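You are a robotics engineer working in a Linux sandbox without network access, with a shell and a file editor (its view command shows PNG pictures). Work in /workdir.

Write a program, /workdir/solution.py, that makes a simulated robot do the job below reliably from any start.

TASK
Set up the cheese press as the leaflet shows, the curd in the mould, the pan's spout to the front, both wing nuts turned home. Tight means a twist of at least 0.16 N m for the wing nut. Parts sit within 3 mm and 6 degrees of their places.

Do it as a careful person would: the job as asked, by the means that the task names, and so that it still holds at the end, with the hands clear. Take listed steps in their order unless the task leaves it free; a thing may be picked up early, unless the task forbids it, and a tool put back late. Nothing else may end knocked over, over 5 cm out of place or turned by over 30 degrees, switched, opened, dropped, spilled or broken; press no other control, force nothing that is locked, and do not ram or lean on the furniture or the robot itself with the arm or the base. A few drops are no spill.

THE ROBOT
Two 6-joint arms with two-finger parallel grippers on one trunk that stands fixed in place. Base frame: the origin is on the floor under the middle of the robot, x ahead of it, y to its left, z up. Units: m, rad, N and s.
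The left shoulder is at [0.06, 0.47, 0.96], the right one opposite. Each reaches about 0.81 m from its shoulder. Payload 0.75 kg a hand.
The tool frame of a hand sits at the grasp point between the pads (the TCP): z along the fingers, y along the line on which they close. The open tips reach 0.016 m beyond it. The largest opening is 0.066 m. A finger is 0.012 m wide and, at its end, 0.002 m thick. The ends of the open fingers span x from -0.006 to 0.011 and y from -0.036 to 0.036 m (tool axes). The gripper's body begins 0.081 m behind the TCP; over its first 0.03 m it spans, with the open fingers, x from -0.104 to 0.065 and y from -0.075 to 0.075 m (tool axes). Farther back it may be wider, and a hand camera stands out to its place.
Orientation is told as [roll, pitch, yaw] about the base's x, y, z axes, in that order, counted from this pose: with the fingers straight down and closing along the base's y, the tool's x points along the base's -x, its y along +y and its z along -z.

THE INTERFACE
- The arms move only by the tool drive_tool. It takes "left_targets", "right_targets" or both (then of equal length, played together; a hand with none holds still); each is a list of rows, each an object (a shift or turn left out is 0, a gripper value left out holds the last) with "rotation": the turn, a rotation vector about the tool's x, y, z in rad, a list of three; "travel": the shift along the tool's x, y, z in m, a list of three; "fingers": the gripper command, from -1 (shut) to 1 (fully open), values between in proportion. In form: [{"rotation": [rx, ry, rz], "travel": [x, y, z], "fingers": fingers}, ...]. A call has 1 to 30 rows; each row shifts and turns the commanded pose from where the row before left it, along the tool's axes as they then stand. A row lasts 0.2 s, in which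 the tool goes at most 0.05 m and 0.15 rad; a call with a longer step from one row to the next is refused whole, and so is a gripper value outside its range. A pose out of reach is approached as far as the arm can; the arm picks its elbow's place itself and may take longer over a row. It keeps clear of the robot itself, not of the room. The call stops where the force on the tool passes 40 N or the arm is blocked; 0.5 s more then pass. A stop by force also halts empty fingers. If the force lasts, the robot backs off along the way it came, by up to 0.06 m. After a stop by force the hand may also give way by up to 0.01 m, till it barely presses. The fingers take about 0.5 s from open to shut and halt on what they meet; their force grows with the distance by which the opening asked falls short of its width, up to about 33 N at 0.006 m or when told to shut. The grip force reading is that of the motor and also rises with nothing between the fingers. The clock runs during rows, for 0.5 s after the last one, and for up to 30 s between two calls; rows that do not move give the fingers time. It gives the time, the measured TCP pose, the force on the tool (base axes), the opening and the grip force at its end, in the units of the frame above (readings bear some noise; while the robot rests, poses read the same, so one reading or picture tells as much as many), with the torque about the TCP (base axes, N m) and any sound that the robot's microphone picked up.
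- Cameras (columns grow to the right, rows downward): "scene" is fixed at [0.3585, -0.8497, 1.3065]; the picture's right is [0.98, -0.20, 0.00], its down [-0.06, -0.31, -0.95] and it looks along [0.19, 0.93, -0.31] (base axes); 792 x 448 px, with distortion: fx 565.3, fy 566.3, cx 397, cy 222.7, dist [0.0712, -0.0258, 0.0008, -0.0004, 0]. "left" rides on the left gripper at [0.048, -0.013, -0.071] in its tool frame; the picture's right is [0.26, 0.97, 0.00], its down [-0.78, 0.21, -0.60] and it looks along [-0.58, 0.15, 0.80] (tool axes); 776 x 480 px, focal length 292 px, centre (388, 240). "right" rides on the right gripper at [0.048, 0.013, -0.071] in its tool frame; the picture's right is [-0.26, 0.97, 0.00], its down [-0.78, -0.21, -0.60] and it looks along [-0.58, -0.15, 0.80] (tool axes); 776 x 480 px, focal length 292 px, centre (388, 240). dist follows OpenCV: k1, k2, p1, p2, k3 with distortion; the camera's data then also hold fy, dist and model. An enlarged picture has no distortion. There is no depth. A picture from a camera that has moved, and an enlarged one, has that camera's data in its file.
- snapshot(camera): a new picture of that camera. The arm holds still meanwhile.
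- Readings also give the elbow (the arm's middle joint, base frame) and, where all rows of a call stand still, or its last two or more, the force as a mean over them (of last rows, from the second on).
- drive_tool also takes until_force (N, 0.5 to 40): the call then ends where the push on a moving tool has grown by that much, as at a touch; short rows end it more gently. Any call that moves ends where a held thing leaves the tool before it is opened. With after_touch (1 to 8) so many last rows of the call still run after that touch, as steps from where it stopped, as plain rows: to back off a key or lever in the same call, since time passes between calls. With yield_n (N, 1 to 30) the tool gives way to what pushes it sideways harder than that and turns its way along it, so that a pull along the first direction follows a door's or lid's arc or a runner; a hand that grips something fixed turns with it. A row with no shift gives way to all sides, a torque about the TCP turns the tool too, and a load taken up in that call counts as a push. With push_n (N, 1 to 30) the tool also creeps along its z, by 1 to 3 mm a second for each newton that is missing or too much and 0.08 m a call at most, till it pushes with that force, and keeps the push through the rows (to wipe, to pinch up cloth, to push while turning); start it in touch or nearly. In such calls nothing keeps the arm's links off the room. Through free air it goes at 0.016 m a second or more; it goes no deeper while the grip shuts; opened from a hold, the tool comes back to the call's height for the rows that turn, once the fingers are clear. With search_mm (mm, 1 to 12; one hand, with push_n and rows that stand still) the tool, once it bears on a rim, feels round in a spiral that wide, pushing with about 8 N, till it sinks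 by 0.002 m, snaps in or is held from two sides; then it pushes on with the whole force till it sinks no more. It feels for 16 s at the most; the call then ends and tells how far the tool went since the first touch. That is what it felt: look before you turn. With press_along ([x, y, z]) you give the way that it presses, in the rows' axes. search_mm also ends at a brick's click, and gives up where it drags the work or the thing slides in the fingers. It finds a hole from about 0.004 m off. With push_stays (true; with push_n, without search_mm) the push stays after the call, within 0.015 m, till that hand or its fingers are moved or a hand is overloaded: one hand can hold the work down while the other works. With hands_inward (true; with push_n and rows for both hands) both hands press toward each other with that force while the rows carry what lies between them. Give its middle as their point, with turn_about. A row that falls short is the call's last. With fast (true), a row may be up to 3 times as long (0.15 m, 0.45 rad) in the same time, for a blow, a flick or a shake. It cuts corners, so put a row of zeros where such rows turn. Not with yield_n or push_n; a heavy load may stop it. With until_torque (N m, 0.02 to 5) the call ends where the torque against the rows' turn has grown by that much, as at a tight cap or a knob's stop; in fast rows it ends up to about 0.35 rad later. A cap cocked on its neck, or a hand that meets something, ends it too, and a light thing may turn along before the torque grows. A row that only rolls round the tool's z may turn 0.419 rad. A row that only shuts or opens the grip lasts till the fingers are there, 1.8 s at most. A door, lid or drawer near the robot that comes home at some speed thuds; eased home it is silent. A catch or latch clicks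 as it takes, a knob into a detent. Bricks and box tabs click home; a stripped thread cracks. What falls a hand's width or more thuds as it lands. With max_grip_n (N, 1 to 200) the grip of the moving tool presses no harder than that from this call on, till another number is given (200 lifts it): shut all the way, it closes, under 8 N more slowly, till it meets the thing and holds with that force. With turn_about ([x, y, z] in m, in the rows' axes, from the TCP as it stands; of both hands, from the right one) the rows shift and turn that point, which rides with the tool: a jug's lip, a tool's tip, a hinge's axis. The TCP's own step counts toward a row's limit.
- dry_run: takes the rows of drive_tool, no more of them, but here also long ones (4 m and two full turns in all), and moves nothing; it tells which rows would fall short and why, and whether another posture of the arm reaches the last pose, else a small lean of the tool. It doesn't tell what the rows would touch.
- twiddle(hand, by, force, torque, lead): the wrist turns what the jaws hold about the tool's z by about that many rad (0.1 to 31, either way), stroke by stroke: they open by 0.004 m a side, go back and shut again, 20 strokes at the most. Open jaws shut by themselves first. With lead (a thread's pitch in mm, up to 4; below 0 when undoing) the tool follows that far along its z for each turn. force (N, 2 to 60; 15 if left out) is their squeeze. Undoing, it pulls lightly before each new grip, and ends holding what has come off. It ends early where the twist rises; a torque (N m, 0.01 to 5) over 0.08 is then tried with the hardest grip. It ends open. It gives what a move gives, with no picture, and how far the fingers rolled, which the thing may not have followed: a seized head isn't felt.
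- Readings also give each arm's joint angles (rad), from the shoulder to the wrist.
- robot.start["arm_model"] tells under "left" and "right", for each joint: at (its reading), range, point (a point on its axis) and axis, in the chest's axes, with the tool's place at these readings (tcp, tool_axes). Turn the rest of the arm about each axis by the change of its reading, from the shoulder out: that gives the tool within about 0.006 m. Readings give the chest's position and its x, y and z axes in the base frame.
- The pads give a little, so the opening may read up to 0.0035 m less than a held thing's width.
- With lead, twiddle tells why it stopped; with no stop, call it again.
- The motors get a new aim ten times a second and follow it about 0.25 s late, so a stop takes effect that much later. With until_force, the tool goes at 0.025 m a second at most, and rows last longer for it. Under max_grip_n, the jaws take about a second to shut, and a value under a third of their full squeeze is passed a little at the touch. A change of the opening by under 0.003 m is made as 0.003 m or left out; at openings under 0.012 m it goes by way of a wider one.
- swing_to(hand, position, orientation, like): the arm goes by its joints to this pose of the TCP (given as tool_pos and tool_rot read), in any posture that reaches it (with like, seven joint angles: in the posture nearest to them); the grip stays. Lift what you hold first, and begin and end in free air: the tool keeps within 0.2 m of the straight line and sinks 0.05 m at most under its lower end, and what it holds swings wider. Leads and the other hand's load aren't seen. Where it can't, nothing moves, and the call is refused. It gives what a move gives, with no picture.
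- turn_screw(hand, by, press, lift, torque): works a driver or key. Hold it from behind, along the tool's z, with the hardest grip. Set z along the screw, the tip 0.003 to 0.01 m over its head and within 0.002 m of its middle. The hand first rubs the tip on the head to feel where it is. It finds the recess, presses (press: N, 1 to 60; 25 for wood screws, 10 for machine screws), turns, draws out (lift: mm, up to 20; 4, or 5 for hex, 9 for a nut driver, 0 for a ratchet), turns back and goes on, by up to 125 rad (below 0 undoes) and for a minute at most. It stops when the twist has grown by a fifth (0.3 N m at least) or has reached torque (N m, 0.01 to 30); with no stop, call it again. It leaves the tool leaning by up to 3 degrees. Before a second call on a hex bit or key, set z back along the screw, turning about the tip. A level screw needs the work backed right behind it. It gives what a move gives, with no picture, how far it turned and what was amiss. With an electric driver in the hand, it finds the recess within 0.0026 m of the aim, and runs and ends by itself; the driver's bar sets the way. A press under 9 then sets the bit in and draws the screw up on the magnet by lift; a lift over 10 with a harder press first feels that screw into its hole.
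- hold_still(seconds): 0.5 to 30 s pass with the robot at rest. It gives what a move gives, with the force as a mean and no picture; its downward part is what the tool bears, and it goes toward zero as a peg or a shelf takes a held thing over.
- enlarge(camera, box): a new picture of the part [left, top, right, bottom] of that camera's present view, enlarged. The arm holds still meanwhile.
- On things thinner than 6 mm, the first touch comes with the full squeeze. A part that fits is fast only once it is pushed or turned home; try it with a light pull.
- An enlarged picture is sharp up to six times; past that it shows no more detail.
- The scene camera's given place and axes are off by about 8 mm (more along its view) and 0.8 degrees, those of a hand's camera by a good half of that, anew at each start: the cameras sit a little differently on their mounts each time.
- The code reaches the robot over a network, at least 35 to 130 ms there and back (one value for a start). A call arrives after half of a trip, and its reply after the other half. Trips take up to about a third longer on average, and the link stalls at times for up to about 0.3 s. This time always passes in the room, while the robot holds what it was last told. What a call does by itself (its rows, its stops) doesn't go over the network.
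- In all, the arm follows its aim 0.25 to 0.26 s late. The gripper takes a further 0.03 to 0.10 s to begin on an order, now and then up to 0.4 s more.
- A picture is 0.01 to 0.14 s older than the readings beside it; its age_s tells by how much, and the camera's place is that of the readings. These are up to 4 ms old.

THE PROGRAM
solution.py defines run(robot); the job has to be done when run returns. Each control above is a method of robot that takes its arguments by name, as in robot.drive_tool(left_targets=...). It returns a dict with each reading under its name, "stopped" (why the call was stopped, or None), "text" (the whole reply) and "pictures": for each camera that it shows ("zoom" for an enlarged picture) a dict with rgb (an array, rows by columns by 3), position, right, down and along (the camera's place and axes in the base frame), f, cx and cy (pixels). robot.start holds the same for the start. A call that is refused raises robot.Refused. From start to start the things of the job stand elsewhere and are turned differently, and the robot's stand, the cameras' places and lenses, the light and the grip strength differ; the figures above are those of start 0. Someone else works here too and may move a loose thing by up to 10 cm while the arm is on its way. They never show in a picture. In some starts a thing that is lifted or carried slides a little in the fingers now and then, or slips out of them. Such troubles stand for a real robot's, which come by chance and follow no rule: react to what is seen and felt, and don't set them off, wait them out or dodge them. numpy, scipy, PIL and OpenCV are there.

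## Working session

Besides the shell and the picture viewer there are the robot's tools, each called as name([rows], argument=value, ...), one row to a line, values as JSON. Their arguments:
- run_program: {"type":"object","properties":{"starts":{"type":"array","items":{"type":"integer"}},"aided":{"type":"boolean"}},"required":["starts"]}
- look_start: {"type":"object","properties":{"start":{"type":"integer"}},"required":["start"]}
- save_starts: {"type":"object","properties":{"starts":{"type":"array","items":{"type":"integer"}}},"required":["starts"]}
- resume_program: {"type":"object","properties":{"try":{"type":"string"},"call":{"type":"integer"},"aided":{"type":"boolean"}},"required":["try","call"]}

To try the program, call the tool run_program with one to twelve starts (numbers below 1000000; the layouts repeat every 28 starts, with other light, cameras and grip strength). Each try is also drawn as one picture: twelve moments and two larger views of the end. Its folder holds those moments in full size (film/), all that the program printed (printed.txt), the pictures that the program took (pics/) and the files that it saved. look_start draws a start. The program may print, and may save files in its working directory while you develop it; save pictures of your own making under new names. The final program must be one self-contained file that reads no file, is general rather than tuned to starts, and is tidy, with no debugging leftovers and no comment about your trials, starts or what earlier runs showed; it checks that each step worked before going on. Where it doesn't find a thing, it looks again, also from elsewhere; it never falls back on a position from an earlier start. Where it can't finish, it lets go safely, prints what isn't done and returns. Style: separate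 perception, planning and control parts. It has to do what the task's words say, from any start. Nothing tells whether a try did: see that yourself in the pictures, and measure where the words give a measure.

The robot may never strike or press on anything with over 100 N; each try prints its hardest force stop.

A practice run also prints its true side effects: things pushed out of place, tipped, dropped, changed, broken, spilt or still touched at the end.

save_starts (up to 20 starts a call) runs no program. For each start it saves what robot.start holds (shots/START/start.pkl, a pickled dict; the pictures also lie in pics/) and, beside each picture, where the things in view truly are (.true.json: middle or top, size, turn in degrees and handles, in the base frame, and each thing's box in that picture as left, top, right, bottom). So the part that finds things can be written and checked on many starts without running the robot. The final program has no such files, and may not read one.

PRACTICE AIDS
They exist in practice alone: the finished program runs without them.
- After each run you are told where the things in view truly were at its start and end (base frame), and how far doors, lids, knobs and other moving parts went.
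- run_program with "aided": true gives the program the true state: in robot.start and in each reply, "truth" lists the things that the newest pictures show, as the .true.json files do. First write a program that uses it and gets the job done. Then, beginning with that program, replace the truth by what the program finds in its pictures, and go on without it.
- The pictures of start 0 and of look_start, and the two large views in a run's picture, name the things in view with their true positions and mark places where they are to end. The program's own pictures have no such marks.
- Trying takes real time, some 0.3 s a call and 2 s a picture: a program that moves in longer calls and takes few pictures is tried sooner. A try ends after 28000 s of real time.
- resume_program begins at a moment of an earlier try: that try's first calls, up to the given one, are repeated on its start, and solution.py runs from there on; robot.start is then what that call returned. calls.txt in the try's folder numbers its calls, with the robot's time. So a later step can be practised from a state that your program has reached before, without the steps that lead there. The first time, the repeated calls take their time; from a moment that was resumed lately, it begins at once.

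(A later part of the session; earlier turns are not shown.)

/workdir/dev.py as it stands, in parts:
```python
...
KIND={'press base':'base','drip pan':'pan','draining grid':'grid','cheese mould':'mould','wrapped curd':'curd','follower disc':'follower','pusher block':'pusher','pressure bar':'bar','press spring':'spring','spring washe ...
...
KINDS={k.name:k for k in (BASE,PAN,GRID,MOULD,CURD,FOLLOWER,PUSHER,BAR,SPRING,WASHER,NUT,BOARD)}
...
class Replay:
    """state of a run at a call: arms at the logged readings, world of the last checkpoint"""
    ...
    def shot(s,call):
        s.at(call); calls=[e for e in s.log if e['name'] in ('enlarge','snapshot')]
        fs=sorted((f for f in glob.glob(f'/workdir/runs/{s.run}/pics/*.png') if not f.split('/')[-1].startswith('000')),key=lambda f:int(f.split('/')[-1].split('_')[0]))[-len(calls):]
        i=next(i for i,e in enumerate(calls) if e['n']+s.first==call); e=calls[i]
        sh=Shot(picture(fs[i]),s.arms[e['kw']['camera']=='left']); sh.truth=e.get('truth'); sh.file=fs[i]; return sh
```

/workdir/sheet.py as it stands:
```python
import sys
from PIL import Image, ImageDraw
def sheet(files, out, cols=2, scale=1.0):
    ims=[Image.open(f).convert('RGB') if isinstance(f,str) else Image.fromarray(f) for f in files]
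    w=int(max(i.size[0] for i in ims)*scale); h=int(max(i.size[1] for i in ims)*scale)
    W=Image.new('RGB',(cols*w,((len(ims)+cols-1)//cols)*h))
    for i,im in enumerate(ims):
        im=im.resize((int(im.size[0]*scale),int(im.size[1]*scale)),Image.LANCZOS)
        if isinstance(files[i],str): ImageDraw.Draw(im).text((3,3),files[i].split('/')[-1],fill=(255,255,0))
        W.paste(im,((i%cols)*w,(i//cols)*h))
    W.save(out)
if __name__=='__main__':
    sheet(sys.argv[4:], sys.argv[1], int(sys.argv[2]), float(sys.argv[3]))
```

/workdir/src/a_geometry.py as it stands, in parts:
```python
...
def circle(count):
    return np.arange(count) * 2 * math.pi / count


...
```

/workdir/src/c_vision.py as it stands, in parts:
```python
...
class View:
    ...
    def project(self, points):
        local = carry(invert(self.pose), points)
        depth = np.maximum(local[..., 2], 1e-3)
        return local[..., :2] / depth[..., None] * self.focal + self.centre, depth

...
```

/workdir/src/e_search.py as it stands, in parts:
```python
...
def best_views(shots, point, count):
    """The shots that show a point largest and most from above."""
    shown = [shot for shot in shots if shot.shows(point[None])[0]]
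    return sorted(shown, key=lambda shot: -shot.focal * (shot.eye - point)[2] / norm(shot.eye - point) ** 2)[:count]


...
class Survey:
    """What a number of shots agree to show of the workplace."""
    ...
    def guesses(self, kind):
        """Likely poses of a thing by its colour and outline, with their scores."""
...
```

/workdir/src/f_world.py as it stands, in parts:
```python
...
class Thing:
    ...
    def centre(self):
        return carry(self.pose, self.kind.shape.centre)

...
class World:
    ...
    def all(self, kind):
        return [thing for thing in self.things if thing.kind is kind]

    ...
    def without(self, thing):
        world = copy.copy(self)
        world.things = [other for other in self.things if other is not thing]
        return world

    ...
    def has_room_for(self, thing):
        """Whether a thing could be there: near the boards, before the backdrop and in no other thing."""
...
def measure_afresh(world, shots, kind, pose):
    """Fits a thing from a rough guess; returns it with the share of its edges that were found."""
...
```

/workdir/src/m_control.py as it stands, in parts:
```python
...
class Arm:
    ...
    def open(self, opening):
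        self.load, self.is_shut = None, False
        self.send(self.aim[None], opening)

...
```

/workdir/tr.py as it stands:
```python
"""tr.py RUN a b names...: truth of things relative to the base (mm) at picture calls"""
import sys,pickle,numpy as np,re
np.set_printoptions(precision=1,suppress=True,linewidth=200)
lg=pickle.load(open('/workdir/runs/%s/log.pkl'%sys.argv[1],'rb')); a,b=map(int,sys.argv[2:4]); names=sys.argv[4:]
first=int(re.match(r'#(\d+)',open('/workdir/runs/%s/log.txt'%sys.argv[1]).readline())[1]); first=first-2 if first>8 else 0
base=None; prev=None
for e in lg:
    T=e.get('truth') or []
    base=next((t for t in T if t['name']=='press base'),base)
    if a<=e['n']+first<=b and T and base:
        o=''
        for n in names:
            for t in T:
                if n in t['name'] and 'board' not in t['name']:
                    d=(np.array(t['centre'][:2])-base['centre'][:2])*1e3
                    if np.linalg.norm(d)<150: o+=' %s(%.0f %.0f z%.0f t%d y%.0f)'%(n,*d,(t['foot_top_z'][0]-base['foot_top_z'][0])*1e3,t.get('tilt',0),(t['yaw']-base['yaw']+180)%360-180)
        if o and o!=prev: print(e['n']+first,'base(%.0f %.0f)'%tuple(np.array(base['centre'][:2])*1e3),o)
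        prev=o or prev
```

run_program(starts=[12,13,14,15,16,17,18,19,20,21], aided=true)

```text
start 12: the program ran to its end; ended at 1804 s after 1005 calls; force stops 0; side effects: none; picture: runs/034_start12/film.png
truly, at the start (base frame, m): press base middle [0.517, -0.046, 1.032], turned -1.0 degrees; drip pan middle [0.57, 0.369, 0.934], turned -12.0 degrees; draining grid middle [0.523, 0.199, 0.942], turned -4.0 degrees; cheese mould middle [0.392, 0.203, 0.962], turned -99.0 degrees; wrapped curd middle [0.378, 0.332, 0.952], turned 92.0 degrees; follower disc middle [0.394, 0.475, 0.937], turned 86.0 degrees; pusher block middle [0.425, -0.205, 0.957], turned 72.0 degrees; pressure bar middle [0.537, -0.452, 0.935], turned 95.0 degrees; press spring middle [0.313, -0.372, 0.945], turned 125.0 degrees; spring washer middle [0.443, -0.368, 0.935], turned -92.0 degrees; press spring middle [0.36, -0.215, 0.945], turned -136.0 degrees; spring washer middle [0.44, -0.433, 0.935], turned -92.0 degrees; wing nut middle [0.343, -0.313, 0.934], turned 78.0 degrees; wing nut middle [0.349, -0.442, 0.934], turned -132.0 degrees; dairy board middle [0.481, 0.29, 0.92], turned -99.0 degrees; press parts board middle [0.444, -0.348, 0.928], turned -92.0 degrees
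truly, at the end (base frame, m): press base middle [0.373, -0.027, 1.032], turned 91.0 degrees; drip pan middle [0.387, -0.027, 0.952], turned 92.0 degrees; draining grid middle [0.374, -0.028, 0.964], turned 91.0 degrees; cheese mould middle [0.375, -0.028, 0.989], turned -113.0 degrees; follower disc middle [0.375, -0.027, 1.021], turned -65.0 degrees; pusher block middle [0.375, -0.027, 1.049], turned 73.0 degrees; pressure bar middle [0.374, -0.027, 1.077], turned -89.0 degrees; press spring middle [0.373, 0.067, 1.107], turned -92.0 degrees; spring washer middle [0.375, -0.122, 1.129], turned -46.0 degrees; press spring middle [0.376, -0.121, 1.107], turned -136.0 degrees; spring washer middle [0.373, 0.068, 1.129], turned 21.0 degrees; wing nut middle [0.375, -0.122, 1.145], turned 137.0 degrees; wing nut middle [0.372, 0.068, 1.145], turned 136.0 degrees; press parts board middle [0.444, -0.348, 0.928], turned -92.0 degrees; dairy board middle [0.481, 0.292, 0.92], turned -98.0 degrees
truly, parts that move: jar cabinet right drawer slides from 0 (shut) to 424 (open) mm: 0 at the start, 0 to 0 on the way, 0 at the end; baking cabinet right drawer slides from 0 (shut) to 424 (open) mm: 0 at the start, 0 to 0 on the way, 0 at the end; baking cabinet left drawer slides from 0 (shut) to 424 (open) mm: 0 at the start, 0 to 0 on the way, 0 at the end
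The press is set up and both wing nuts are tight.

start 13: the program ran to its end; ended at 674 s after 404 calls; force stops 1, the hardest at 40 N; side effects: none; picture: runs/034_start13/film.png
truly, at the start (base frame, m): press base middle [0.519, 0.123, 1.032], turned -68.0 degrees; drip pan middle [0.565, 0.567, 0.934], turned -98.0 degrees; draining grid middle [0.581, 0.391, 0.942], turned -78.0 degrees; cheese mould middle [0.418, 0.4, 0.962], turned -98.0 degrees; wrapped curd middle [0.404, 0.53, 0.952], turned -137.0 degrees; follower disc middle [0.409, 0.672, 0.937], turned 34.0 degrees; pusher block middle [0.377, -0.204, 0.957], turned 10.0 degrees; pressure bar middle [0.595, -0.195, 0.935], turned -90.0 degrees; press spring middle [0.431, -0.179, 0.945], turned 22.0 degrees; spring washer middle [0.51, -0.215, 0.935], turned -90.0 degrees; press spring middle [0.425, -0.078, 0.945], turned 13.0 degrees; spring washer middle [0.51, -0.28, 0.935], turned -90.0 degrees; wing nut middle [0.421, -0.274, 0.934], turned 157.0 degrees; wing nut middle [0.443, -0.37, 0.925], turned -76.0 degrees; dairy board middle [0.506, 0.489, 0.92], turned -98.0 degrees
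truly, at the end (base frame, m): press base middle [0.347, 0.228, 1.035], turned -84.0 degrees; drip pan middle [0.339, 0.227, 0.954], turned -82.0 degrees; draining grid middle [0.353, 0.228, 0.967], turned -82.0 degrees; cheese mould middle [0.352, 0.227, 0.992], turned -106.0 degrees; follower disc middle [0.351, 0.225, 1.024], turned -49.0 degrees; pusher block middle [0.348, 0.223, 1.052], turned 96.0 degrees; pressure bar middle [0.343, 0.226, 1.093], turned -84.0 degrees; press spring middle [0.431, -0.179, 0.945], turned 22.0 degrees; spring washer middle [0.51, -0.215, 0.935], turned -90.0 degrees; press spring middle [0.425, -0.078, 0.945], turned 14.0 degrees; spring washer middle [0.51, -0.28, 0.935], turned -90.0 degrees; wing nut middle [0.421, -0.274, 0.934], turned 157.0 degrees; wing nut middle [0.443, -0.37, 0.925], turned -76.0 degrees; dairy board middle [0.506, 0.489, 0.92], turned -98.0 degrees
truly, parts that move: citrus press lever turns from 0 (shut) to 112 (open) degrees: -0 at the start, -0 to -0 on the way, -0 at the end; baking cabinet left drawer slides from 0 (shut) to 424 (open) mm: 0 at the start, 0 to 0 on the way, 0 at the end; jar cabinet right drawer slides from 0 (shut) to 424 (open) mm: 0 at the start, 0 to 0 on the way, 0 at the end; baking cabinet right drawer slides from 0 (shut) to 424 (open) mm: 0 at the start, 0 to 0 on the way, 0 at the end
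Given up, because no way to bring the bar to its place. Not done: fit the bar, fit the spring, fit the spring, fit the washer, fit the washer, fit the nut, fit the nut, turn a wing nut home, turn a wing nut home.

start 14: the program ran to its end; ended at 695 s after 388 calls; force stops 0; side effects: none; picture: runs/034_start14/film.png
truly, at the start (base frame, m): press base middle [0.56, -0.08, 1.032], turned -90.0 degrees; drip pan middle [0.608, 0.35, 0.934], turned -90.0 degrees; draining grid middle [0.677, 0.119, 0.942], turned -98.0 degrees; cheese mould middle [0.485, 0.165, 0.962], turned -90.0 degrees; wrapped curd middle [0.475, 0.28, 0.952], turned -90.0 degrees; follower disc middle [0.467, 0.469, 0.929], turned -161.0 degrees; pusher block middle [0.7, -0.186, 0.933], turned -21.0 degrees; pressure bar middle [0.632, -0.409, 0.935], turned -89.0 degrees; press spring middle [0.513, -0.312, 0.945], turned -166.0 degrees; spring washer middle [0.547, -0.43, 0.935], turned -89.0 degrees; press spring middle [0.428, -0.224, 0.923], turned 2.0 degrees; spring washer middle [0.548, -0.495, 0.935], turned -89.0 degrees; wing nut middle [0.462, -0.392, 0.937], turned -89.0 degrees; wing nut middle [0.465, -0.56, 0.934], turned -99.0 degrees; dairy board middle [0.56, 0.265, 0.92], turned -90.0 degrees; press parts board middle [0.547, -0.41, 0.928], turned -89.0 degrees
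truly, at the end (base frame, m): press base middle [0.456, -0.047, 1.032], turned -90.0 degrees; drip pan middle [0.443, -0.046, 0.952], turned -92.0 degrees; draining grid middle [0.456, -0.045, 0.964], turned -90.0 degrees; cheese mould middle [0.455, -0.045, 0.989], turned -113.0 degrees; follower disc middle [0.456, -0.045, 1.021], turned 108.0 degrees; pusher block middle [0.456, -0.046, 1.049], turned -26.0 degrees; pressure bar middle [0.632, -0.409, 0.935], turned -89.0 degrees; press spring middle [0.513, -0.312, 0.945], turned -166.0 degrees; spring washer middle [0.547, -0.43, 0.935], turned -89.0 degrees; press spring middle [0.428, -0.224, 0.923], turned 2.0 degrees; spring washer middle [0.548, -0.495, 0.935], turned -89.0 degrees; wing nut middle [0.462, -0.392, 0.937], turned -89.0 degrees; wing nut middle [0.465, -0.56, 0.934], turned -99.0 degrees; press parts board middle [0.547, -0.41, 0.928], turned -89.0 degrees
truly, parts that move: jar cabinet right drawer slides from 0 (shut) to 424 (open) mm: 0 at the start, 0 to 0 on the way, 0 at the end; baking cabinet left drawer slides from 0 (shut) to 424 (open) mm: 0 at the start, 0 to 0 on the way, 0 at the end; baking cabinet right drawer slides from 0 (shut) to 424 (open) mm: 0 at the start, 0 to 0 on the way, 0 at the end
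Given up, because no way to bring the bar to its place. Not done: fit the bar, fit the spring, fit the spring, fit the washer, fit the washer, fit the nut, fit the nut, turn a wing nut home, turn a wing nut home.

start 15: the program ran to its end; ended at 753 s after 411 calls; force stops 0; side effects: none; picture: runs/034_start15/film.png
truly, at the start (base frame, m): press base middle [0.533, 0.084, 1.032], turned 17.0 degrees; drip pan middle [0.554, 0.467, 0.934], turned -92.0 degrees; draining grid middle [0.618, 0.313, 0.942], turned -174.0 degrees; cheese mould middle [0.426, 0.285, 0.962], turned -92.0 degrees; wrapped curd middle [0.419, 0.4, 0.952], turned -92.0 degrees; follower disc middle [0.391, 0.572, 0.935], turned 41.0 degrees; pusher block middle [0.501, -0.225, 0.957], turned 7.0 degrees; pressure bar middle [0.598, -0.401, 0.935], turned 73.0 degrees; press spring middle [0.366, -0.125, 0.935], turned 105.0 degrees; spring washer middle [0.51, -0.315, 0.935], turned -90.0 degrees; press spring middle [0.354, -0.328, 0.924], turned 101.0 degrees; spring washer middle [0.51, -0.38, 0.935], turned -90.0 degrees; wing nut middle [0.444, -0.193, 0.934], turned -55.0 degrees; wing nut middle [0.454, -0.355, 0.934], turned 74.0 degrees; press parts board middle [0.51, -0.295, 0.928], turned -90.0 degrees; dairy board middle [0.504, 0.383, 0.92], turned -92.0 degrees
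truly, at the end (base frame, m): press base middle [0.432, 0.037, 1.032], turned -69.0 degrees; drip pan middle [0.42, 0.032, 0.952], turned -70.0 degrees; draining grid middle [0.433, 0.037, 0.964], turned -70.0 degrees; cheese mould middle [0.493, 0.276, 0.965], turned -145.0 degrees; wrapped curd middle [0.419, 0.4, 0.952], turned -92.0 degrees; follower disc middle [0.391, 0.572, 0.935], turned 41.0 degrees; pusher block middle [0.501, -0.225, 0.957], turned 7.0 degrees; pressure bar middle [0.598, -0.401, 0.935], turned 73.0 degrees; press spring middle [0.366, -0.125, 0.935], turned 105.0 degrees; spring washer middle [0.51, -0.315, 0.935], turned -90.0 degrees; press spring middle [0.354, -0.328, 0.924], turned 101.0 degrees; wing nut middle [0.444, -0.193, 0.934], turned -55.0 degrees; wing nut middle [0.454, -0.355, 0.934], turned 74.0 degrees; dairy board middle [0.504, 0.383, 0.92], turned -92.0 degrees
truly, parts that move: baking cabinet right drawer slides from 0 (shut) to 424 (open) mm: 0 at the start, 0 to 0 on the way, 0 at the end; baking cabinet left drawer slides from 0 (shut) to 424 (open) mm: 0 at the start, 0 to 0 on the way, 0 at the end; jar cabinet right drawer slides from 0 (shut) to 424 (open) mm: 0 at the start, 0 to 0 on the way, 0 at the end
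Given up, because the mould is nowhere to be seen. Not done: fit the mould, fit the curd, fit the follower, fit the pusher, fit the bar, fit the spring, fit the spring, fit the washer, fit the washer, fit the nut, fit the nut, turn a wing nut home, turn a wing nut home.

start 16: the program ran to its end; ended at 1499 s after 880 calls; force stops 0; side effects: none; picture: runs/034_start16/film.png
truly, at the start (base frame, m): press base middle [0.431, 0.138, 1.032], turned 49.0 degrees; drip pan middle [0.499, 0.568, 0.934], turned -94.0 degrees; draining grid middle [0.576, 0.413, 0.942], turned 160.0 degrees; cheese mould middle [0.362, 0.393, 0.962], turned -94.0 degrees; wrapped curd middle [0.361, 0.509, 0.952], turned -94.0 degrees; follower disc middle [0.321, 0.657, 0.938], turned -32.0 degrees; pusher block middle [0.398, -0.338, 0.957], turned 64.0 degrees; pressure bar middle [0.553, -0.195, 0.935], turned -90.0 degrees; press spring middle [0.309, -0.06, 0.923], turned 95.0 degrees; spring washer middle [0.468, -0.215, 0.935], turned -90.0 degrees; press spring middle [0.348, -0.172, 0.945], turned 40.0 degrees; spring washer middle [0.468, -0.28, 0.935], turned -90.0 degrees; wing nut middle [0.383, -0.176, 0.937], turned -90.0 degrees; wing nut middle [0.371, -0.243, 0.934], turned -49.0 degrees; press parts board middle [0.468, -0.195, 0.928], turned -90.0 degrees; dairy board middle [0.445, 0.487, 0.92], turned -94.0 degrees
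truly, at the end (base frame, m): press base middle [0.415, 0.127, 1.032], turned 19.0 degrees; drip pan middle [0.42, 0.113, 0.952], turned 19.0 degrees; draining grid middle [0.416, 0.126, 0.964], turned 18.0 degrees; cheese mould middle [0.416, 0.127, 0.989], turned -130.0 degrees; pusher block middle [0.416, 0.128, 1.049], turned 22.0 degrees; pressure bar middle [0.415, 0.128, 1.077], turned 19.0 degrees; press spring middle [0.325, 0.095, 1.107], turned -123.0 degrees; spring washer middle [0.325, 0.096, 1.129], turned 19.0 degrees; press spring middle [0.505, 0.158, 1.107], turned 11.0 degrees; spring washer middle [0.505, 0.159, 1.129], turned -86.0 degrees; wing nut middle [0.325, 0.096, 1.145], turned -26.0 degrees; wing nut middle [0.505, 0.158, 1.153], turned 80.0 degrees; dairy board middle [0.445, 0.487, 0.92], turned -94.0 degrees
truly, parts that move: citrus press lever turns from 0 (shut) to 112 (open) degrees: -0 at the start, -0 to -0 on the way, -0 at the end; baking cabinet left drawer slides from 0 (shut) to 424 (open) mm: 0 at the start, 0 to 0 on the way, 0 at the end; jar cabinet right drawer slides from 0 (shut) to 424 (open) mm: 0 at the start, 0 to 0 on the way, 0 at the end; baking cabinet right drawer slides from 0 (shut) to 424 (open) mm: 0 at the start, 0 to 0 on the way, 0 at the end
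Given up, because the nut was not gripped. Not done: turn a wing nut home, turn a wing nut home.

start 17: the program ran to its end; ended at 1610 s after 912 calls; force stops 0; side effects: none; picture: runs/034_start17/film.png
truly, at the start (base frame, m): press base middle [0.485, -0.035, 1.032], turned -7.0 degrees; drip pan middle [0.496, 0.381, 0.934], turned 149.0 degrees; draining grid middle [0.609, 0.189, 0.941], turned 110.0 degrees; cheese mould middle [0.395, 0.174, 0.962], turned -86.0 degrees; wrapped curd middle [0.357, 0.301, 0.952], turned -2.0 degrees; follower disc middle [0.338, 0.437, 0.938], turned -87.0 degrees; pusher block middle [0.394, -0.193, 0.957], turned -46.0 degrees; pressure bar middle [0.529, -0.363, 0.935], turned 93.0 degrees; press spring middle [0.307, -0.512, 0.923], turned 107.0 degrees; spring washer middle [0.46, -0.365, 0.935], turned -90.0 degrees; press spring middle [0.313, -0.17, 0.935], turned 16.0 degrees; spring washer middle [0.46, -0.43, 0.935], turned -90.0 degrees; wing nut middle [0.386, -0.417, 0.934], turned -150.0 degrees; wing nut middle [0.406, -0.527, 0.927], turned 174.0 degrees; press parts board middle [0.46, -0.345, 0.928], turned -90.0 degrees; dairy board middle [0.463, 0.279, 0.92], turned -86.0 degrees
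truly, at the end (base frame, m): press base middle [0.465, -0.034, 1.032], turned 81.0 degrees; drip pan middle [0.479, -0.037, 0.952], turned 81.0 degrees; draining grid middle [0.464, -0.035, 0.964], turned 80.0 degrees; cheese mould middle [0.464, -0.036, 0.989], turned -125.0 degrees; follower disc middle [0.465, -0.035, 1.021], turned 174.0 degrees; pusher block middle [0.465, -0.035, 1.049], turned -146.0 degrees; pressure bar middle [0.464, -0.034, 1.077], turned 81.0 degrees; press spring middle [0.479, 0.06, 1.107], turned -122.0 degrees; spring washer middle [0.449, -0.128, 1.129], turned -40.0 degrees; press spring middle [0.449, -0.127, 1.107], turned 36.0 degrees; spring washer middle [0.48, 0.06, 1.129], turned -143.0 degrees; wing nut middle [0.45, -0.128, 1.145], turned 139.0 degrees; wing nut middle [0.48, 0.06, 1.145], turned 140.0 degrees; press parts board middle [0.462, -0.346, 0.928], turned -90.0 degrees; dairy board middle [0.463, 0.28, 0.92], turned -86.0 degrees
truly, parts that move: citrus press lever turns from 0 (shut) to 112 (open) degrees: -0 at the start, -0 to -0 on the way, -0 at the end; baking cabinet left drawer slides from 0 (shut) to 424 (open) mm: 0 at the start, 0 to 0 on the way, 0 at the end; jar cabinet right drawer slides from 0 (shut) to 424 (open) mm: 0 at the start, 0 to 0 on the way, 0 at the end; baking cabinet right drawer slides from 0 (shut) to 424 (open) mm: 0 at the start, 0 to 0 on the way, 0 at the end
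The press is set up and both wing nuts are tight.

start 18: the program ran to its end; ended at 1767 s after 990 calls; force stops 0; side effects: none; picture: runs/034_start18/film.png
truly, at the start (base frame, m): press base middle [0.48, 0.172, 1.032], turned 170.0 degrees; drip pan middle [0.526, 0.605, 0.934], turned 83.0 degrees; draining grid middle [0.554, 0.449, 0.942], turned -170.0 degrees; cheese mould middle [0.399, 0.407, 0.962], turned -85.0 degrees; wrapped curd middle [0.379, 0.51, 0.952], turned -84.0 degrees; follower disc middle [0.326, 0.611, 0.939], turned -118.0 degrees; pusher block middle [0.349, -0.02, 0.957], turned -112.0 degrees; pressure bar middle [0.556, -0.182, 0.935], turned -95.0 degrees; press spring middle [0.491, -0.242, 0.945], turned -114.0 degrees; spring washer middle [0.451, -0.203, 0.935], turned -96.0 degrees; press spring middle [0.335, -0.085, 0.945], turned 157.0 degrees; spring washer middle [0.444, -0.267, 0.935], turned -96.0 degrees; wing nut middle [0.38, -0.135, 0.934], turned 28.0 degrees; wing nut middle [0.371, -0.312, 0.934], turned 34.0 degrees; press parts board middle [0.453, -0.183, 0.928], turned -96.0 degrees; baking cabinet left drawer middle [0.504, 0.228, 0.775], slid to 0.0 (shut 0.0, open 0.424)
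truly, at the end (base frame, m): press base middle [0.383, 0.159, 1.032], turned 93.0 degrees; drip pan middle [0.397, 0.158, 0.952], turned 92.0 degrees; draining grid middle [0.383, 0.157, 0.964], turned 92.0 degrees; cheese mould middle [0.383, 0.156, 0.989], turned -162.0 degrees; follower disc middle [0.382, 0.157, 1.021], turned 170.0 degrees; pusher block middle [0.382, 0.158, 1.049], turned -125.0 degrees; pressure bar middle [0.382, 0.158, 1.077], turned -87.0 degrees; press spring middle [0.379, 0.252, 1.107], turned -143.0 degrees; spring washer middle [0.386, 0.063, 1.129], turned -27.0 degrees; press spring middle [0.387, 0.062, 1.107], turned 160.0 degrees; spring washer middle [0.379, 0.253, 1.129], turned -90.0 degrees; wing nut middle [0.387, 0.064, 1.145], turned 137.0 degrees; wing nut middle [0.379, 0.254, 1.145], turned 33.0 degrees; dairy board middle [0.465, 0.504, 0.92], turned -84.0 degrees
truly, parts that move: baking cabinet left drawer slides from 0 (shut) to 424 (open) mm: 0 at the start, 0 to 0 on the way, 0 at the end; citrus press lever turns from 0 (shut) to 112 (open) degrees: -0 at the start, -0 to -0 on the way, -0 at the end; baking cabinet right drawer slides from 0 (shut) to 424 (open) mm: 0 at the start, 0 to 0 on the way, 0 at the end; jar cabinet right drawer slides from 0 (shut) to 424 (open) mm: 0 at the start, 0 to 0 on the way, 0 at the end
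The press is set up and both wing nuts are tight.

start 19: the program ran to its end; ended at 1261 s after 725 calls; force stops 0; side effects: none; picture: runs/034_start19/film.png
truly, at the start (base frame, m): press base middle [0.558, 0.131, 1.032], turned 156.0 degrees; drip pan middle [0.604, 0.539, 0.934], turned -92.0 degrees; draining grid middle [0.663, 0.386, 0.942], turned -107.0 degrees; cheese mould middle [0.459, 0.352, 0.962], turned 106.0 degrees; wrapped curd middle [0.447, 0.461, 0.952], turned 166.0 degrees; follower disc middle [0.414, 0.575, 0.937], turned -165.0 degrees; pusher block middle [0.513, -0.134, 0.957], turned 157.0 degrees; pressure bar middle [0.64, -0.252, 0.935], turned -96.0 degrees; press spring middle [0.696, -0.136, 0.945], turned 11.0 degrees; spring washer middle [0.553, -0.262, 0.935], turned -96.0 degrees; press spring middle [0.463, -0.111, 0.945], turned 157.0 degrees; spring washer middle [0.546, -0.327, 0.935], turned -96.0 degrees; wing nut middle [0.473, -0.213, 0.937], turned -96.0 degrees; wing nut middle [0.471, -0.279, 0.934], turned 53.0 degrees; dairy board middle [0.553, 0.456, 0.92], turned -92.0 degrees
truly, at the end (base frame, m): press base middle [0.482, 0.138, 1.032], turned 78.0 degrees; drip pan middle [0.496, 0.134, 0.952], turned 78.0 degrees; draining grid middle [0.483, 0.138, 0.964], turned 79.0 degrees; cheese mould middle [0.483, 0.138, 0.989], turned 127.0 degrees; follower disc middle [0.483, 0.137, 1.021], turned 108.0 degrees; pusher block middle [0.483, 0.137, 1.049], turned -169.0 degrees; pressure bar middle [0.483, 0.138, 1.077], turned -102.0 degrees; press spring middle [0.503, 0.231, 1.107], turned -57.0 degrees; spring washer middle [0.451, -0.05, 0.917], turned -82.0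 degrees; press spring middle [0.464, 0.044, 1.107], turned 161.0 degrees; spring washer middle [0.546, -0.327, 0.935], turned -96.0 degrees; wing nut middle [0.473, -0.213, 0.937], turned -96.0 degrees; wing nut middle [0.471, -0.279, 0.934], turned 53.0 degrees; dairy board middle [0.553, 0.456, 0.92], turned -92.0 degrees
truly, parts that move: jar cabinet right drawer slides from 0 (shut) to 424 (open) mm: 0 at the start, 0 to 0 on the way, 0 at the end; baking cabinet right drawer slides from 0 (shut) to 424 (open) mm: 0 at the start, 0 to 0 on the way, 0 at the end; baking cabinet left drawer slides from 0 (shut) to 424 (open) mm: 0 at the start, 0 to 0 on the way, 0 at the end
Given up, because the washer is nowhere to be seen. Not done: fit the washer, fit the washer, fit the nut, fit the nut, turn a wing nut home, turn a wing nut home.

start 20: the program ran to its end; ended at 1767 s after 959 calls; force stops 0; side effects: none; picture: runs/034_start20/film.png
truly, at the start (base frame, m): press base middle [0.481, 0.065, 1.032], turned 96.0 degrees; drip pan middle [0.493, 0.507, 0.934], turned -86.0 degrees; draining grid middle [0.518, 0.293, 0.942], turned -161.0 degrees; cheese mould middle [0.383, 0.314, 0.962], turned -86.0 degrees; wrapped curd middle [0.347, 0.433, 0.952], turned 163.0 degrees; follower disc middle [0.349, 0.605, 0.934], turned -151.0 degrees; pusher block middle [0.362, -0.167, 0.957], turned 10.0 degrees; pressure bar middle [0.534, -0.259, 0.935], turned -95.0 degrees; press spring middle [0.397, -0.266, 0.945], turned 63.0 degrees; spring washer middle [0.448, -0.272, 0.935], turned -95.0 degrees; press spring middle [0.574, -0.319, 0.945], turned -70.0 degrees; spring washer middle [0.443, -0.337, 0.935], turned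 -95.0 degrees; wing nut middle [0.355, -0.246, 0.934], turned 91.0 degrees; wing nut middle [0.355, -0.392, 0.934], turned 1.0 degrees; press parts board middle [0.449, -0.252, 0.928], turned -95.0 degrees; dairy board middle [0.451, 0.419, 0.92], turned -86.0 degrees
truly, at the end (base frame, m): press base middle [0.386, 0.106, 1.032], turned 91.0 degrees; drip pan middle [0.401, 0.104, 0.952], turned 89.0 degrees; draining grid middle [0.388, 0.104, 0.964], turned 88.0 degrees; cheese mould middle [0.387, 0.104, 0.989], turned -145.0 degrees; follower disc middle [0.386, 0.105, 1.021], turned 122.0 degrees; pusher block middle [0.386, 0.105, 1.049], turned 27.0 degrees; pressure bar middle [0.386, 0.105, 1.077], turned 91.0 degrees; press spring middle [0.388, 0.01, 1.107], turned -21.0 degrees; spring washer middle [0.388, 0.01, 1.129], turned 179.0 degrees; press spring middle [0.384, 0.199, 1.107], turned -67.0 degrees; spring washer middle [0.384, 0.2, 1.129], turned -61.0 degrees; wing nut middle [0.389, 0.011, 1.145], turned 137.0 degrees; wing nut middle [0.384, 0.201, 1.145], turned 137.0 degrees; dairy board middle [0.451, 0.419, 0.92], turned -86.0 degrees; press parts board middle [0.449, -0.257, 0.928], turned -94.0 degrees
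truly, parts that move: citrus press lever turns from 0 (shut) to 112 (open) degrees: -0 at the start, -0 to -0 on the way, -0 at the end; baking cabinet left drawer slides from 0 (shut) to 424 (open) mm: 0 at the start, 0 to 0 on the way, 0 at the end
The press is set up and both wing nuts are tight.

start 21: the program ran to its end; ended at 1888 s after 1083 calls; force stops 0; side effects: none; picture: runs/034_start21/film.png
truly, at the start (base frame, m): press base middle [0.543, 0.105, 1.032], turned 26.0 degrees; drip pan middle [0.513, 0.518, 0.934], turned -89.0 degrees; draining grid middle [0.597, 0.308, 0.942], turned 7.0 degrees; cheese mould middle [0.398, 0.321, 0.962], turned 91.0 degrees; wrapped curd middle [0.382, 0.446, 0.952], turned -89.0 degrees; follower disc middle [0.334, 0.567, 0.939], turned 156.0 degrees; pusher block middle [0.404, -0.125, 0.957], turned 172.0 degrees; pressure bar middle [0.537, -0.24, 0.935], turned -108.0 degrees; press spring middle [0.396, -0.168, 0.945], turned 168.0 degrees; spring washer middle [0.458, -0.231, 0.935], turned -95.0 degrees; press spring middle [0.415, -0.382, 0.935], turned 18.0 degrees; spring washer middle [0.453, -0.296, 0.935], turned -95.0 degrees; wing nut middle [0.393, -0.214, 0.934], turned -21.0 degrees; wing nut middle [0.373, -0.309, 0.934], turned 174.0 degrees; press parts board middle [0.46, -0.211, 0.928], turned -95.0 degrees; baking cabinet right drawer middle [0.504, -0.233, 0.775], slid to 0.0 (shut 0.0, open 0.424)
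truly, at the end (base frame, m): press base middle [0.429, 0.153, 1.032], turned 26.0 degrees; drip pan middle [0.435, 0.14, 0.952], turned 24.0 degrees; draining grid middle [0.429, 0.152, 0.964], turned 26.0 degrees; cheese mould middle [0.429, 0.151, 0.989], turned 76.0 degrees; follower disc middle [0.429, 0.151, 1.021], turned 76.0 degrees; pusher block middle [0.429, 0.152, 1.049], turned 170.0 degrees; pressure bar middle [0.429, 0.152, 1.077], turned 26.0 degrees; press spring middle [0.344, 0.11, 1.107], turned -106.0 degrees; spring washer middle [0.344, 0.111, 1.129], turned -36.0 degrees; press spring middle [0.515, 0.193, 1.107], turned 59.0 degrees; spring washer middle [0.515, 0.194, 1.129], turned -7.0 degrees; wing nut middle [0.343, 0.111, 1.145], turned 146.0 degrees; wing nut middle [0.514, 0.194, 1.145], turned 28.0 degrees; dairy board middle [0.466, 0.436, 0.92], turned -89.0 degrees
truly, parts that move: baking cabinet right drawer slides from 0 (shut) to 424 (open) mm: 0 at the start, 0 to 0 on the way, 0 at the end; citrus press lever turns from 0 (shut) to 112 (open) degrees: -0 at the start, -0 to -0 on the way, -0 at the end; baking cabinet left drawer slides from 0 (shut) to 424 (open) mm: 0 at the start, 0 to 0 on the way, 0 at the end
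The press is set up and both wing nuts are tight.
```

```bash
cd /workdir; for s in 12 13 14 15 16 17 18 19 20 21; do echo "== $s"; grep '!!' runs/034_start$s/log.txt | cut -c1-110 | awk '{k=$1; if(k!=p)print; p=k}' | head -14; done
```

```text
== 12
#150 t284 r989    !! take Stopped the left arm was stopped: stopped in row 5 (left hand): the held thing left 
#225 t394 r1219    !! take Lost the grid was lost from sight
== 13
#350 t571 r1695    !! run Stopped the left arm was stopped: stopped in row 4 (left hand): the force on the too
#354 t576 r1711    !! run Stopped the left arm was stopped: stopped in row 1 (left hand): the held thing left 
#403 t667 r1875    !! plan_transfer NoWay no way to bring the bar to its place
== 14
#101 t228 r837    !! plan_transfer NoWay no way to bring the pan to its place
#108 t243 r867     !! put_down Lost the pan was lost from sight
#387 t684 r1778    !! plan_transfer NoWay no way to bring the bar to its place
== 15
#205 t380 r1253    !! take Lost the mould was lost from sight
#256 t468 r1413   !! find_again Trouble the mould is nowhere to be seen
#301 t549 r1551   !! find_again Trouble the mould is nowhere to be seen
#355 t647 r1721   !! find_again Trouble the mould is nowhere to be seen
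#410 t749 r1894   !! find_again Trouble the mould is nowhere to be seen
== 16
#775 t1343 r3398    !! tighten Trouble the nut was not gripped
#809 t1393 r3476    !! tighten Trouble the nut was not gripped
#843 t1443 r3553    !! tighten Trouble the nut was not gripped
#878 t1493 r3628    !! tighten Trouble the nut was not gripped
== 17
== 18
== 19
#501 t774 r1978    !! take Lost the washer was lost from sight
#559 t898 r2185   !! find_again Trouble the washer is nowhere to be seen
#616 t1023 r2379   !! find_again Trouble the washer is nowhere to be seen
#673 t1149 r2572   !! find_again Trouble the washer is nowhere to be seen
#724 t1257 r2745   !! find_again Trouble the washer is nowhere to be seen
== 20
#375 t622 r1836    !! run Trouble the spring does not go in
#934 t1728 r4612     !! plan_strokes NoWay no arm can turn the nut
== 21
#533 t840 r2211    !! run Lost the base was lost from sight
#818 t1392 r3653    !! tighten Stopped the right arm was stopped: stopped in row 1 (right hand): the held thin
```

```bash
cd /workdir; python3 lg.py 034_start13 300 404 -a | cut -c1-330 | grep -v "settle"; python3 tr.py 034_start13 340 404 bar pusher | tail -22
```

```text
  f109 t bar .86 -0.4 0.4 1.3 | -1 1 -0
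  f110 t bar .82 -0.2 -0.4 0.2 | -0 1 0
#309 t493 r1490 shut -> 35.5 F [-0.8 1.1 1.6]
  f111 l bar .84 0.9 -0.2 0.1 | 1 -0 1
  f112 l bar .84 0.9 -0.2 0.1 | 1 -0 1
#314 t502 r1508 plan_transfer -> [<left lean -40 az -263 at [434 152 1086] c0.3 FINAL>] 0s
#314 t502 r1508 run left bar off [-67 -211.2 14.2]
  f113 l bar .76 0.1 -0.1 -0.3 | 0 0 0
  f114 l bar .83 0.1 -0.1 -0.4 | 0 1 0
  f115 l bar .89 0.1 -0.1 -0.2 | 0 0 0
  f116 l bar .87 -0.0 -0.0 -0.1 | -0 0 -0
  f117 s press .56 0.1 -0.4 0.1 | -0 0 -0
  f118 l bar .78 -0.1 0.0 0.3 | -0 -1 0
  f119 l bar .78 -0.2 0.1 0.6 | -0 -1 -0
  f120 s press .56 0.1 0.0 0.1 | -0 0 -0
#324 t521 r1555 HOVER [-0.7 -0.3] TRUE (0 -1) z235 t1 y-1
  f121 l bar .67 -2.5 0.0 2.6 | -0 -7 -0
  f122 l bar .83 -2.4 -0.0 2.2 | -0 -6 -0
#328 t530 r1581 FEEL 6s [-1.3 0.1 -9.6]
  f123 l bar .84 -0.1 -0.1 0.1 | 0 -0 -0
  f124 l bar .84 -0.1 -0.1 0.1 | 0 -0 -0
  f125 l bar .84 -0.7 -0.4 0.3 | 1 -2 -0
  f126 l bar .84 -0.6 -0.3 0.3 | 0 -1 -0
  f127 l bar .82 -0.9 -0.2 0.6 | 0 -2 -1
  f128 l bar .82 -0.2 0.2 0.3 | -0 -0 -0
  f129 l bar .88 -0.9 -0.3 0.6 | 0 -2 -1
  f130 l bar .88 -0.1 -0.0 -0.0 | -0 0 -0
  f131 s press .54 0.9 0.5 -0.4 | -0 0 1
#336 t545 r1626 plan_transfer -> [<left lean -48 az -264 at [434 152 1086] c0.5 FINAL>] 0s
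#336 t545 r1626 run left bar off [-79.3 138.4 103.8]
  f132 l bar .89 -0.9 -0.3 0.6 | 0 -2 -1
  f133 l bar .88 -0.0 0.0 0.1 | -0 -0 -0
  f134 l bar .81 -1.1 -0.2 0.7 | 0 -2 -1
  f135 l bar .81 -0.1 0.0 0.1 | 0 -0 0
  f136 s press .55 -0.0 -0.1 -0.3 | -0 0 -0
  f137 l bar .86 -1.0 -0.3 0.5 | 0 -2 -0
  f138 l bar .86 0.1 -0.1 -0.2 | 0 0 0
  f139 s press .55 0.1 -0.1 -0.1 | -0 0 0
#344 t558 r1660 HOVER [-0 -0.2] TRUE (0 -2) z237 t0 y0
  f140 l bar .84 -1.0 -0.3 0.5 | 0 -2 -0
  f141 l bar .84 -0.0 0.0 0.0 | -0 -0 -0
  f142 l bar .87 -1.5 -0.0 -0.2 | -0 -6 -0
  f143 l bar .87 -0.5 0.3 -0.7 | -1 -4 0
#350 t571 r1695 !! run Stopped the left arm was stopped: stopped in row 4 (left hand): the force on the tool passed its limit at 40 N (the reading
#350 t571 r1695 fit step6:bar
#350 t571 r1695 plan_transfer -> [<left lean -52 az -263 at [435 152 1091] c0.4 FINAL>] 0s
#350 t571 r1695 run left bar off [-1.4 0.9 24.1]
  f144 l bar .36 -2.0 -0.0 1.7 | 0 1 -0
  f145 l bar .83 -4.3 -0.3 8.4 | 1 7 1
#354 t576 r1711 !! run Stopped the left arm was stopped: stopped in row 1 (left hand): the held thing left the tool; the commanded pose is now the
#355 t577 r1712 find_again bar[361 202 1136] t15
#363 t596 r1746 look_round 
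#403 t667 r1873 fit146 bar v2 sup 0.51 d [0.23 1.65 -6.13] [1.6 -21.6 0.4]
#403 t667 r1873 fit step6:bar
#403 t667 r1875 !! plan_transfer NoWay no way to bring the bar to its place
#403 t667 r1875 fit step6:bar
#403 t667 r1877 !! plan_transfer NoWay no way to bring the bar to its place
#403 t667 r1877 fit step6:bar
#403 t667 r1878 !! plan_transfer NoWay no way to bring the bar to its place
#403 t667 r1878 withdraw 
#404 t674 r1886 end
340 base(427 152)  bar(1 -2 z247 t0 y0) pusher(2 -1 z102 t0 y176)
341 base(427 152)  bar(1 -2 z234 t1 y0) pusher(2 -1 z102 t0 y176)
342 base(427 152)  bar(0 -2 z236 t0 y0) pusher(2 -1 z102 t0 y176)
343 base(427 152)  bar(0 -2 z237 t0 y0) pusher(2 -1 z102 t0 y176)
345 base(427 152)  bar(0 -1 z222 t1 y0) pusher(2 -1 z102 t0 y176)
347 base(427 152)  bar(0 0 z166 t4 y0) pusher(2 -1 z102 t0 y176)
349 base(427 169)  bar(2 -13 z164 t16 y0) pusher(3 -4 z119 t11 y176)
350 base(404 170)  bar(5 -13 z167 t18 y0) pusher(3 -4 z123 t12 y176)
351 base(407 174)  bar(4 -13 z167 t18 y0) pusher(3 -4 z123 t12 y176)
352 base(354 216)  bar(0 -15 z166 t17 y0) pusher(2 -5 z123 t13 y176)
353 base(355 214)  bar(-1 -13 z168 t16 y0) pusher(2 -4 z122 t11 y175)
354 base(350 228)  bar(-5 -2 z167 t6 y0) pusher(0 -5 z109 t4 y-180)
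362 base(346 228)  bar(-6 -2 z167 t8 y0) pusher(0 -5 z110 t5 y-180)
364 base(347 228)  bar(-4 -2 z166 t7 y0) pusher(1 -5 z109 t5 y-180)
```

```bash
cd /workdir; python3 lg.py 034_start14 30 125 -b | cut -c1-420 | grep -v "settle\|shut" | head -40; cat t76.py
```

```text
#41 t93 r608 fit1 pan v2 sup 0.42 d [0.89 -0.5 0.25] [-0.3 -0.2 0.3]
#41 t93 r628 find_front 
#44 t118 r658 place_base 
#44 t118 r661 plan_workplace -> [464 -45 915] y-90 3s
#87 t200 r784 fit step0:pan
#97 t217 r812 run left pan off [168.4 394.9 8.2]
#101 t228 r837 !! plan_transfer NoWay no way to bring the pan to its place
#101 t228 r837 shed left
#108 t243 r867 !! put_down Lost the pan was lost from sight
#108 t243 r867 find_again pan[613 329 1001] t69
#119 t272 r908 fit21 pan v2 sup 0.47 d [-0.1 -0.18 0.5 ] [0.1 0 -0.5]
#119 t272 r908 fit step0:pan
import os; os.environ['OMP_NUM_THREADS']='1'; os.environ['OPENBLAS_NUM_THREADS']='1'
exec(open('dev.py').read()); cv2.setNumThreads(1)
def desc(v):
    T=v.spot.pose@v.grip.tool
    return '%s l%d w%d c%.1f'%(v.arm.side[0],math.copysign(180-slant(T)/DEG,-T[2,0]),v.grip.width*1e3,v.cost)+(' d%d'%(v.spot.cost*15) if v.spot.final and v.spot.cost else '')
kinds=[KINDS[k] for k in sys.argv[1].split(',')]
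for s in map(int,sys.argv[2:]):
    W=load_world(s); rb=FakeRobot(s); arms=[Arm(rb,k) for k in ('right','left')]
    for a in arms: a.reading=PARKED*a.mirror
    base=W.all(BASE)[0]
    tb=[t for t in all_truth(s) if t['name']=='press base'][0]; base.pose=shift(place_of(base.pose))@turn(Z,heading(base.pose)+(0 if abs(wrap(heading(base.pose)-tb['yaw']*DEG))<1.5 else math.pi))
    base.pose=plan_workplace(W,arms); done=[]
    for step in STEPS:
        t=[t for t in W.all(step.kind) if t not in done][0]; t0=time.time()
        if step.kind in kinds:
            try: print(s,step.kind.name,[desc(v) for v in plan_transfer(W,arms,t,step.goals(base.pose@step.seat))],'%.0fs'%(time.time()-t0),flush=True)
            except Trouble as e: print(s,'TROUBLE',e,flush=True)
        t.pose=base.pose@step.seat; done.append(t); W.seated[step]=t
```

```bash
cd /workdir; python3 lg.py 034_start15 195 260 -a | cut -c1-220 | head -30;  python3 lg.py 034_start19 490 562 -a | cut -c1-250 | head -40
```

```text
  f58 l grid .64 -0.1 -0.1 0.2 | -0 -0 -0
#197 t359 r1217 check_seat right grid off [0 0 0]
  f59 o grid .67 1.0 -0.1 -0.2 | -0 -0 -0
#198 t359 r1219 align step1:grid
  f60 s press .47 0.3 -0.8 -0.6 | 0 -0 0
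  f61 t grid .70 -0.2 -0.1 0.0 | 0 -0 -0
#202 t370 r1240 fit step2:mould
#202 t370 r1240 plan_transfer -> [<left lean 40 az -14 at [429 285 927] c0.0> <left lean 40 az -24 at [436 37 951] c0.0 FINAL>] 0s
#202 t370 r1240 take mould[429 285 965] t0 <left lean 40 az -14 at [429 285 927] c0.0>
  f62 t mould .09 0.5 2.6 1.1 | 5 -8 -0
#205 t380 r1253 !! take Lost the mould was lost from sight
#205 t380 r1253 find_again mould[429 285 965] t0
#212 t389 r1274 look_round 
#252 t461 r1401 fit63 mould v2 sup 0.23 d [-5.05 -1.74 -2.1 ] [-0 0.2 -0.4]
#256 t468 r1413 fit64 mould v2 sup 0.08 d [-0.65 -3.61 -1.96] [-2.4 -3 -5.5]
#256 t468 r1413 !! find_again Trouble the mould is nowhere to be seen
#256 t468 r1413 find_again mould[429 285 965] t0
  f173 t washer .86 0.0 -0.8 -0.7 | -0 -0 0
  f174 t washer .83 0.2 -0.2 -0.2 | -0 -0 0
#498 t769 r1973 settle 4 [-2.74 -2.19 0.33]
#499 t771 r1975 shut -> 0.0 F [-0.6 1 4.8]
#501 t774 r1978 !! take Lost the washer was lost from sight
#501 t774 r1979 find_again washer[426 -35 917] t0
#511 t798 r2018 look_round 
#550 t879 r2155 fit175 washer v2 sup 0.14 d [-1.16 0.75 -2.75] [4 8.1 -0 ]
#554 t888 r2170 fit176 washer v2 sup 0.12 d [1.01 -1.74 -0.66] [0.6 1.9 0.2]
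#559 t898 r2185 fit177 washer v2 sup 0.07 d [7.14 1.69 -0.47] [2 -0.5 -0.3]
#559 t898 r2185 !! find_again Trouble the washer is nowhere to be seen
#559 t898 r2185 find_again washer[426 -35 917] t0
```

```bash
cd /workdir; python3 lg.py 034_start19 470 500 -a | cut -c1-330; cat > t90.py <<'E'
import os; os.environ['OMP_NUM_THREADS']='1'; os.environ['OPENBLAS_NUM_THREADS']='1'
exec(open('dev.py').read()); cv2.setNumThreads(1)
run,a,b,kind=sys.argv[1],int(sys.argv[2]),int(sys.argv[3]),KINDS[sys.argv[4]]
R=Replay(run,a); W=R.world
shots=[R.shot(e['n']+R.first) for e in R.log if e['name'] in('enlarge','snapshot') and a<=e['n']+R.first<=b]
th=min(W.all(kind),key=lambda t:norm(t.centre[:2]-np.array(eval(sys.argv[5])))); print(th.centre, len(shots))
true=[t for s in shots for t in s.truth or [] if KIND.get(t['name'])==kind.name]; true=min(true,key=lambda t:norm(t['centre']-th.centre)); print(true['centre'],true.get('tilt'))
W2=W.without(th); S=Survey(shots,W.height)
for sc,pose in sorted(S.guesses(kind),key=lambda g:-g[0])[:14]:
    g=Thing(kind,pose); ok=W2.has_room_for(g); d=norm(g.centre[:2]-true['centre'][:2])
    print('%.2f'%sc,g.centre,'room',ok,'d %.0f'%(d*1e3),end=' ')
    if d<.03: t,s=measure_afresh(W2,shots,kind,pose); print('->',t.centre,'%.2f'%s,W2.has_room_for(t),end='')
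    print()
ims=[]
for s in best_views(shots,np.array(true['centre']),3):
    ims.append(cv2.circle(s.rgb[...,::-1].copy(),tuple(s.project(np.array(true['centre']))[0].astype(int)),25,(255,0,255),1))
cv2.imwrite('/tmp/s.jpg',cv2.resize(np.hstack(ims),None,fx=.7,fy=.7))
E
python3 t90.py 034_start15 206 212 mould .43,.28
```

```text
#470 t718 r1878 check_seat left spring off [0 0 0]
  f166 o spring .65 1.8 -0.0 -0.1 | 0 0 0
#471 t718 r1880 fit step9:washer
#471 t718 r1888 plan_transfer -> [<right lean 39 az 0 at [558 -258 933] c0.2> <right lean 40 az 16 at [461 -131 925] c0.9> <left lean 50 az -58 at
#471 t718 r1888 take washer[558 -258 936] t0 <right lean 39 az 0 at [558 -258 933] c0.2>
  f167 t washer .92 -0.9 0.1 -0.7 | -0 -0 0
  f168 t washer .95 -0.0 0.1 -0.1 | 0 -0 -0
#478 t737 r1914 settle 1 [0.54 0.71 -0.35]
#479 t738 r1916 shut -> 24.8 F [-7.7 -4 0.5]
  f169 l washer .94 -1.3 -0.4 1.0 | 1 -0 -0
#481 t740 r1923 plan_transfer -> [<right lean 39 az 22 at [426 -34 915] c0.1> <left lean 50 az -7 at [426 -34 915] c1.7> <left lean 50 az -41 at [
#481 t740 r1923 put_down <right lean 39 az 22 at [426 -34 915] c0.1>
  f170 l washer .80 0.0 0.0 -0.1 | 0 0 -0
  f171 l washer .81 0.0 0.0 -0.1 | 0 0 -0
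#484 t748 r1940 settle 1 [-0.48 -0.54 -1.6 ]
  f172 t washer .77 0.1 -0.0 -0.0 | 0 0 0
#488 t752 r1949 plan_transfer -> [<left lean 49 az -7 at [426 -34 916] c1.0> <left lean 50 az -41 at [466 47 1126] c0.0 FINAL>] 0s
#488 t752 r1949 take washer[426 -34 918] t0 <left lean 49 az -7 at [426 -34 916] c1.0>
  f173 t washer .86 0.0 -0.8 -0.7 | -0 -0 0
  f174 t washer .83 0.2 -0.2 -0.2 | -0 -0 0
#498 t769 r1973 settle 4 [-2.74 -2.19 0.33]
#499 t771 r1975 shut -> 0.0 F [-0.6 1 4.8]
[0.43 0.28 0.96] 3
[0.493, 0.276, 0.965] 90
0.70 [0.49 0.28 0.96] room True d 2 -> [0.5  0.28 0.97] 0.14 True
0.34 [0.49 0.27 0.95] room True d 2 -> [0.5  0.27 0.96] 0.09 True
0.14 [0.33 0.22 0.96] room True d 170 
0.14 [0.32 0.28 0.96] room True d 169 
0.13 [0.3  0.21 0.95] room False d 199 
0.11 [0.36 0.22 0.95] room True d 145 
0.08 [0.3  0.29 0.95] room False d 194 
0.08 [0.3  0.27 0.95] room False d 189 
0.08 [0.36 0.17 0.95] room True d 167 
```

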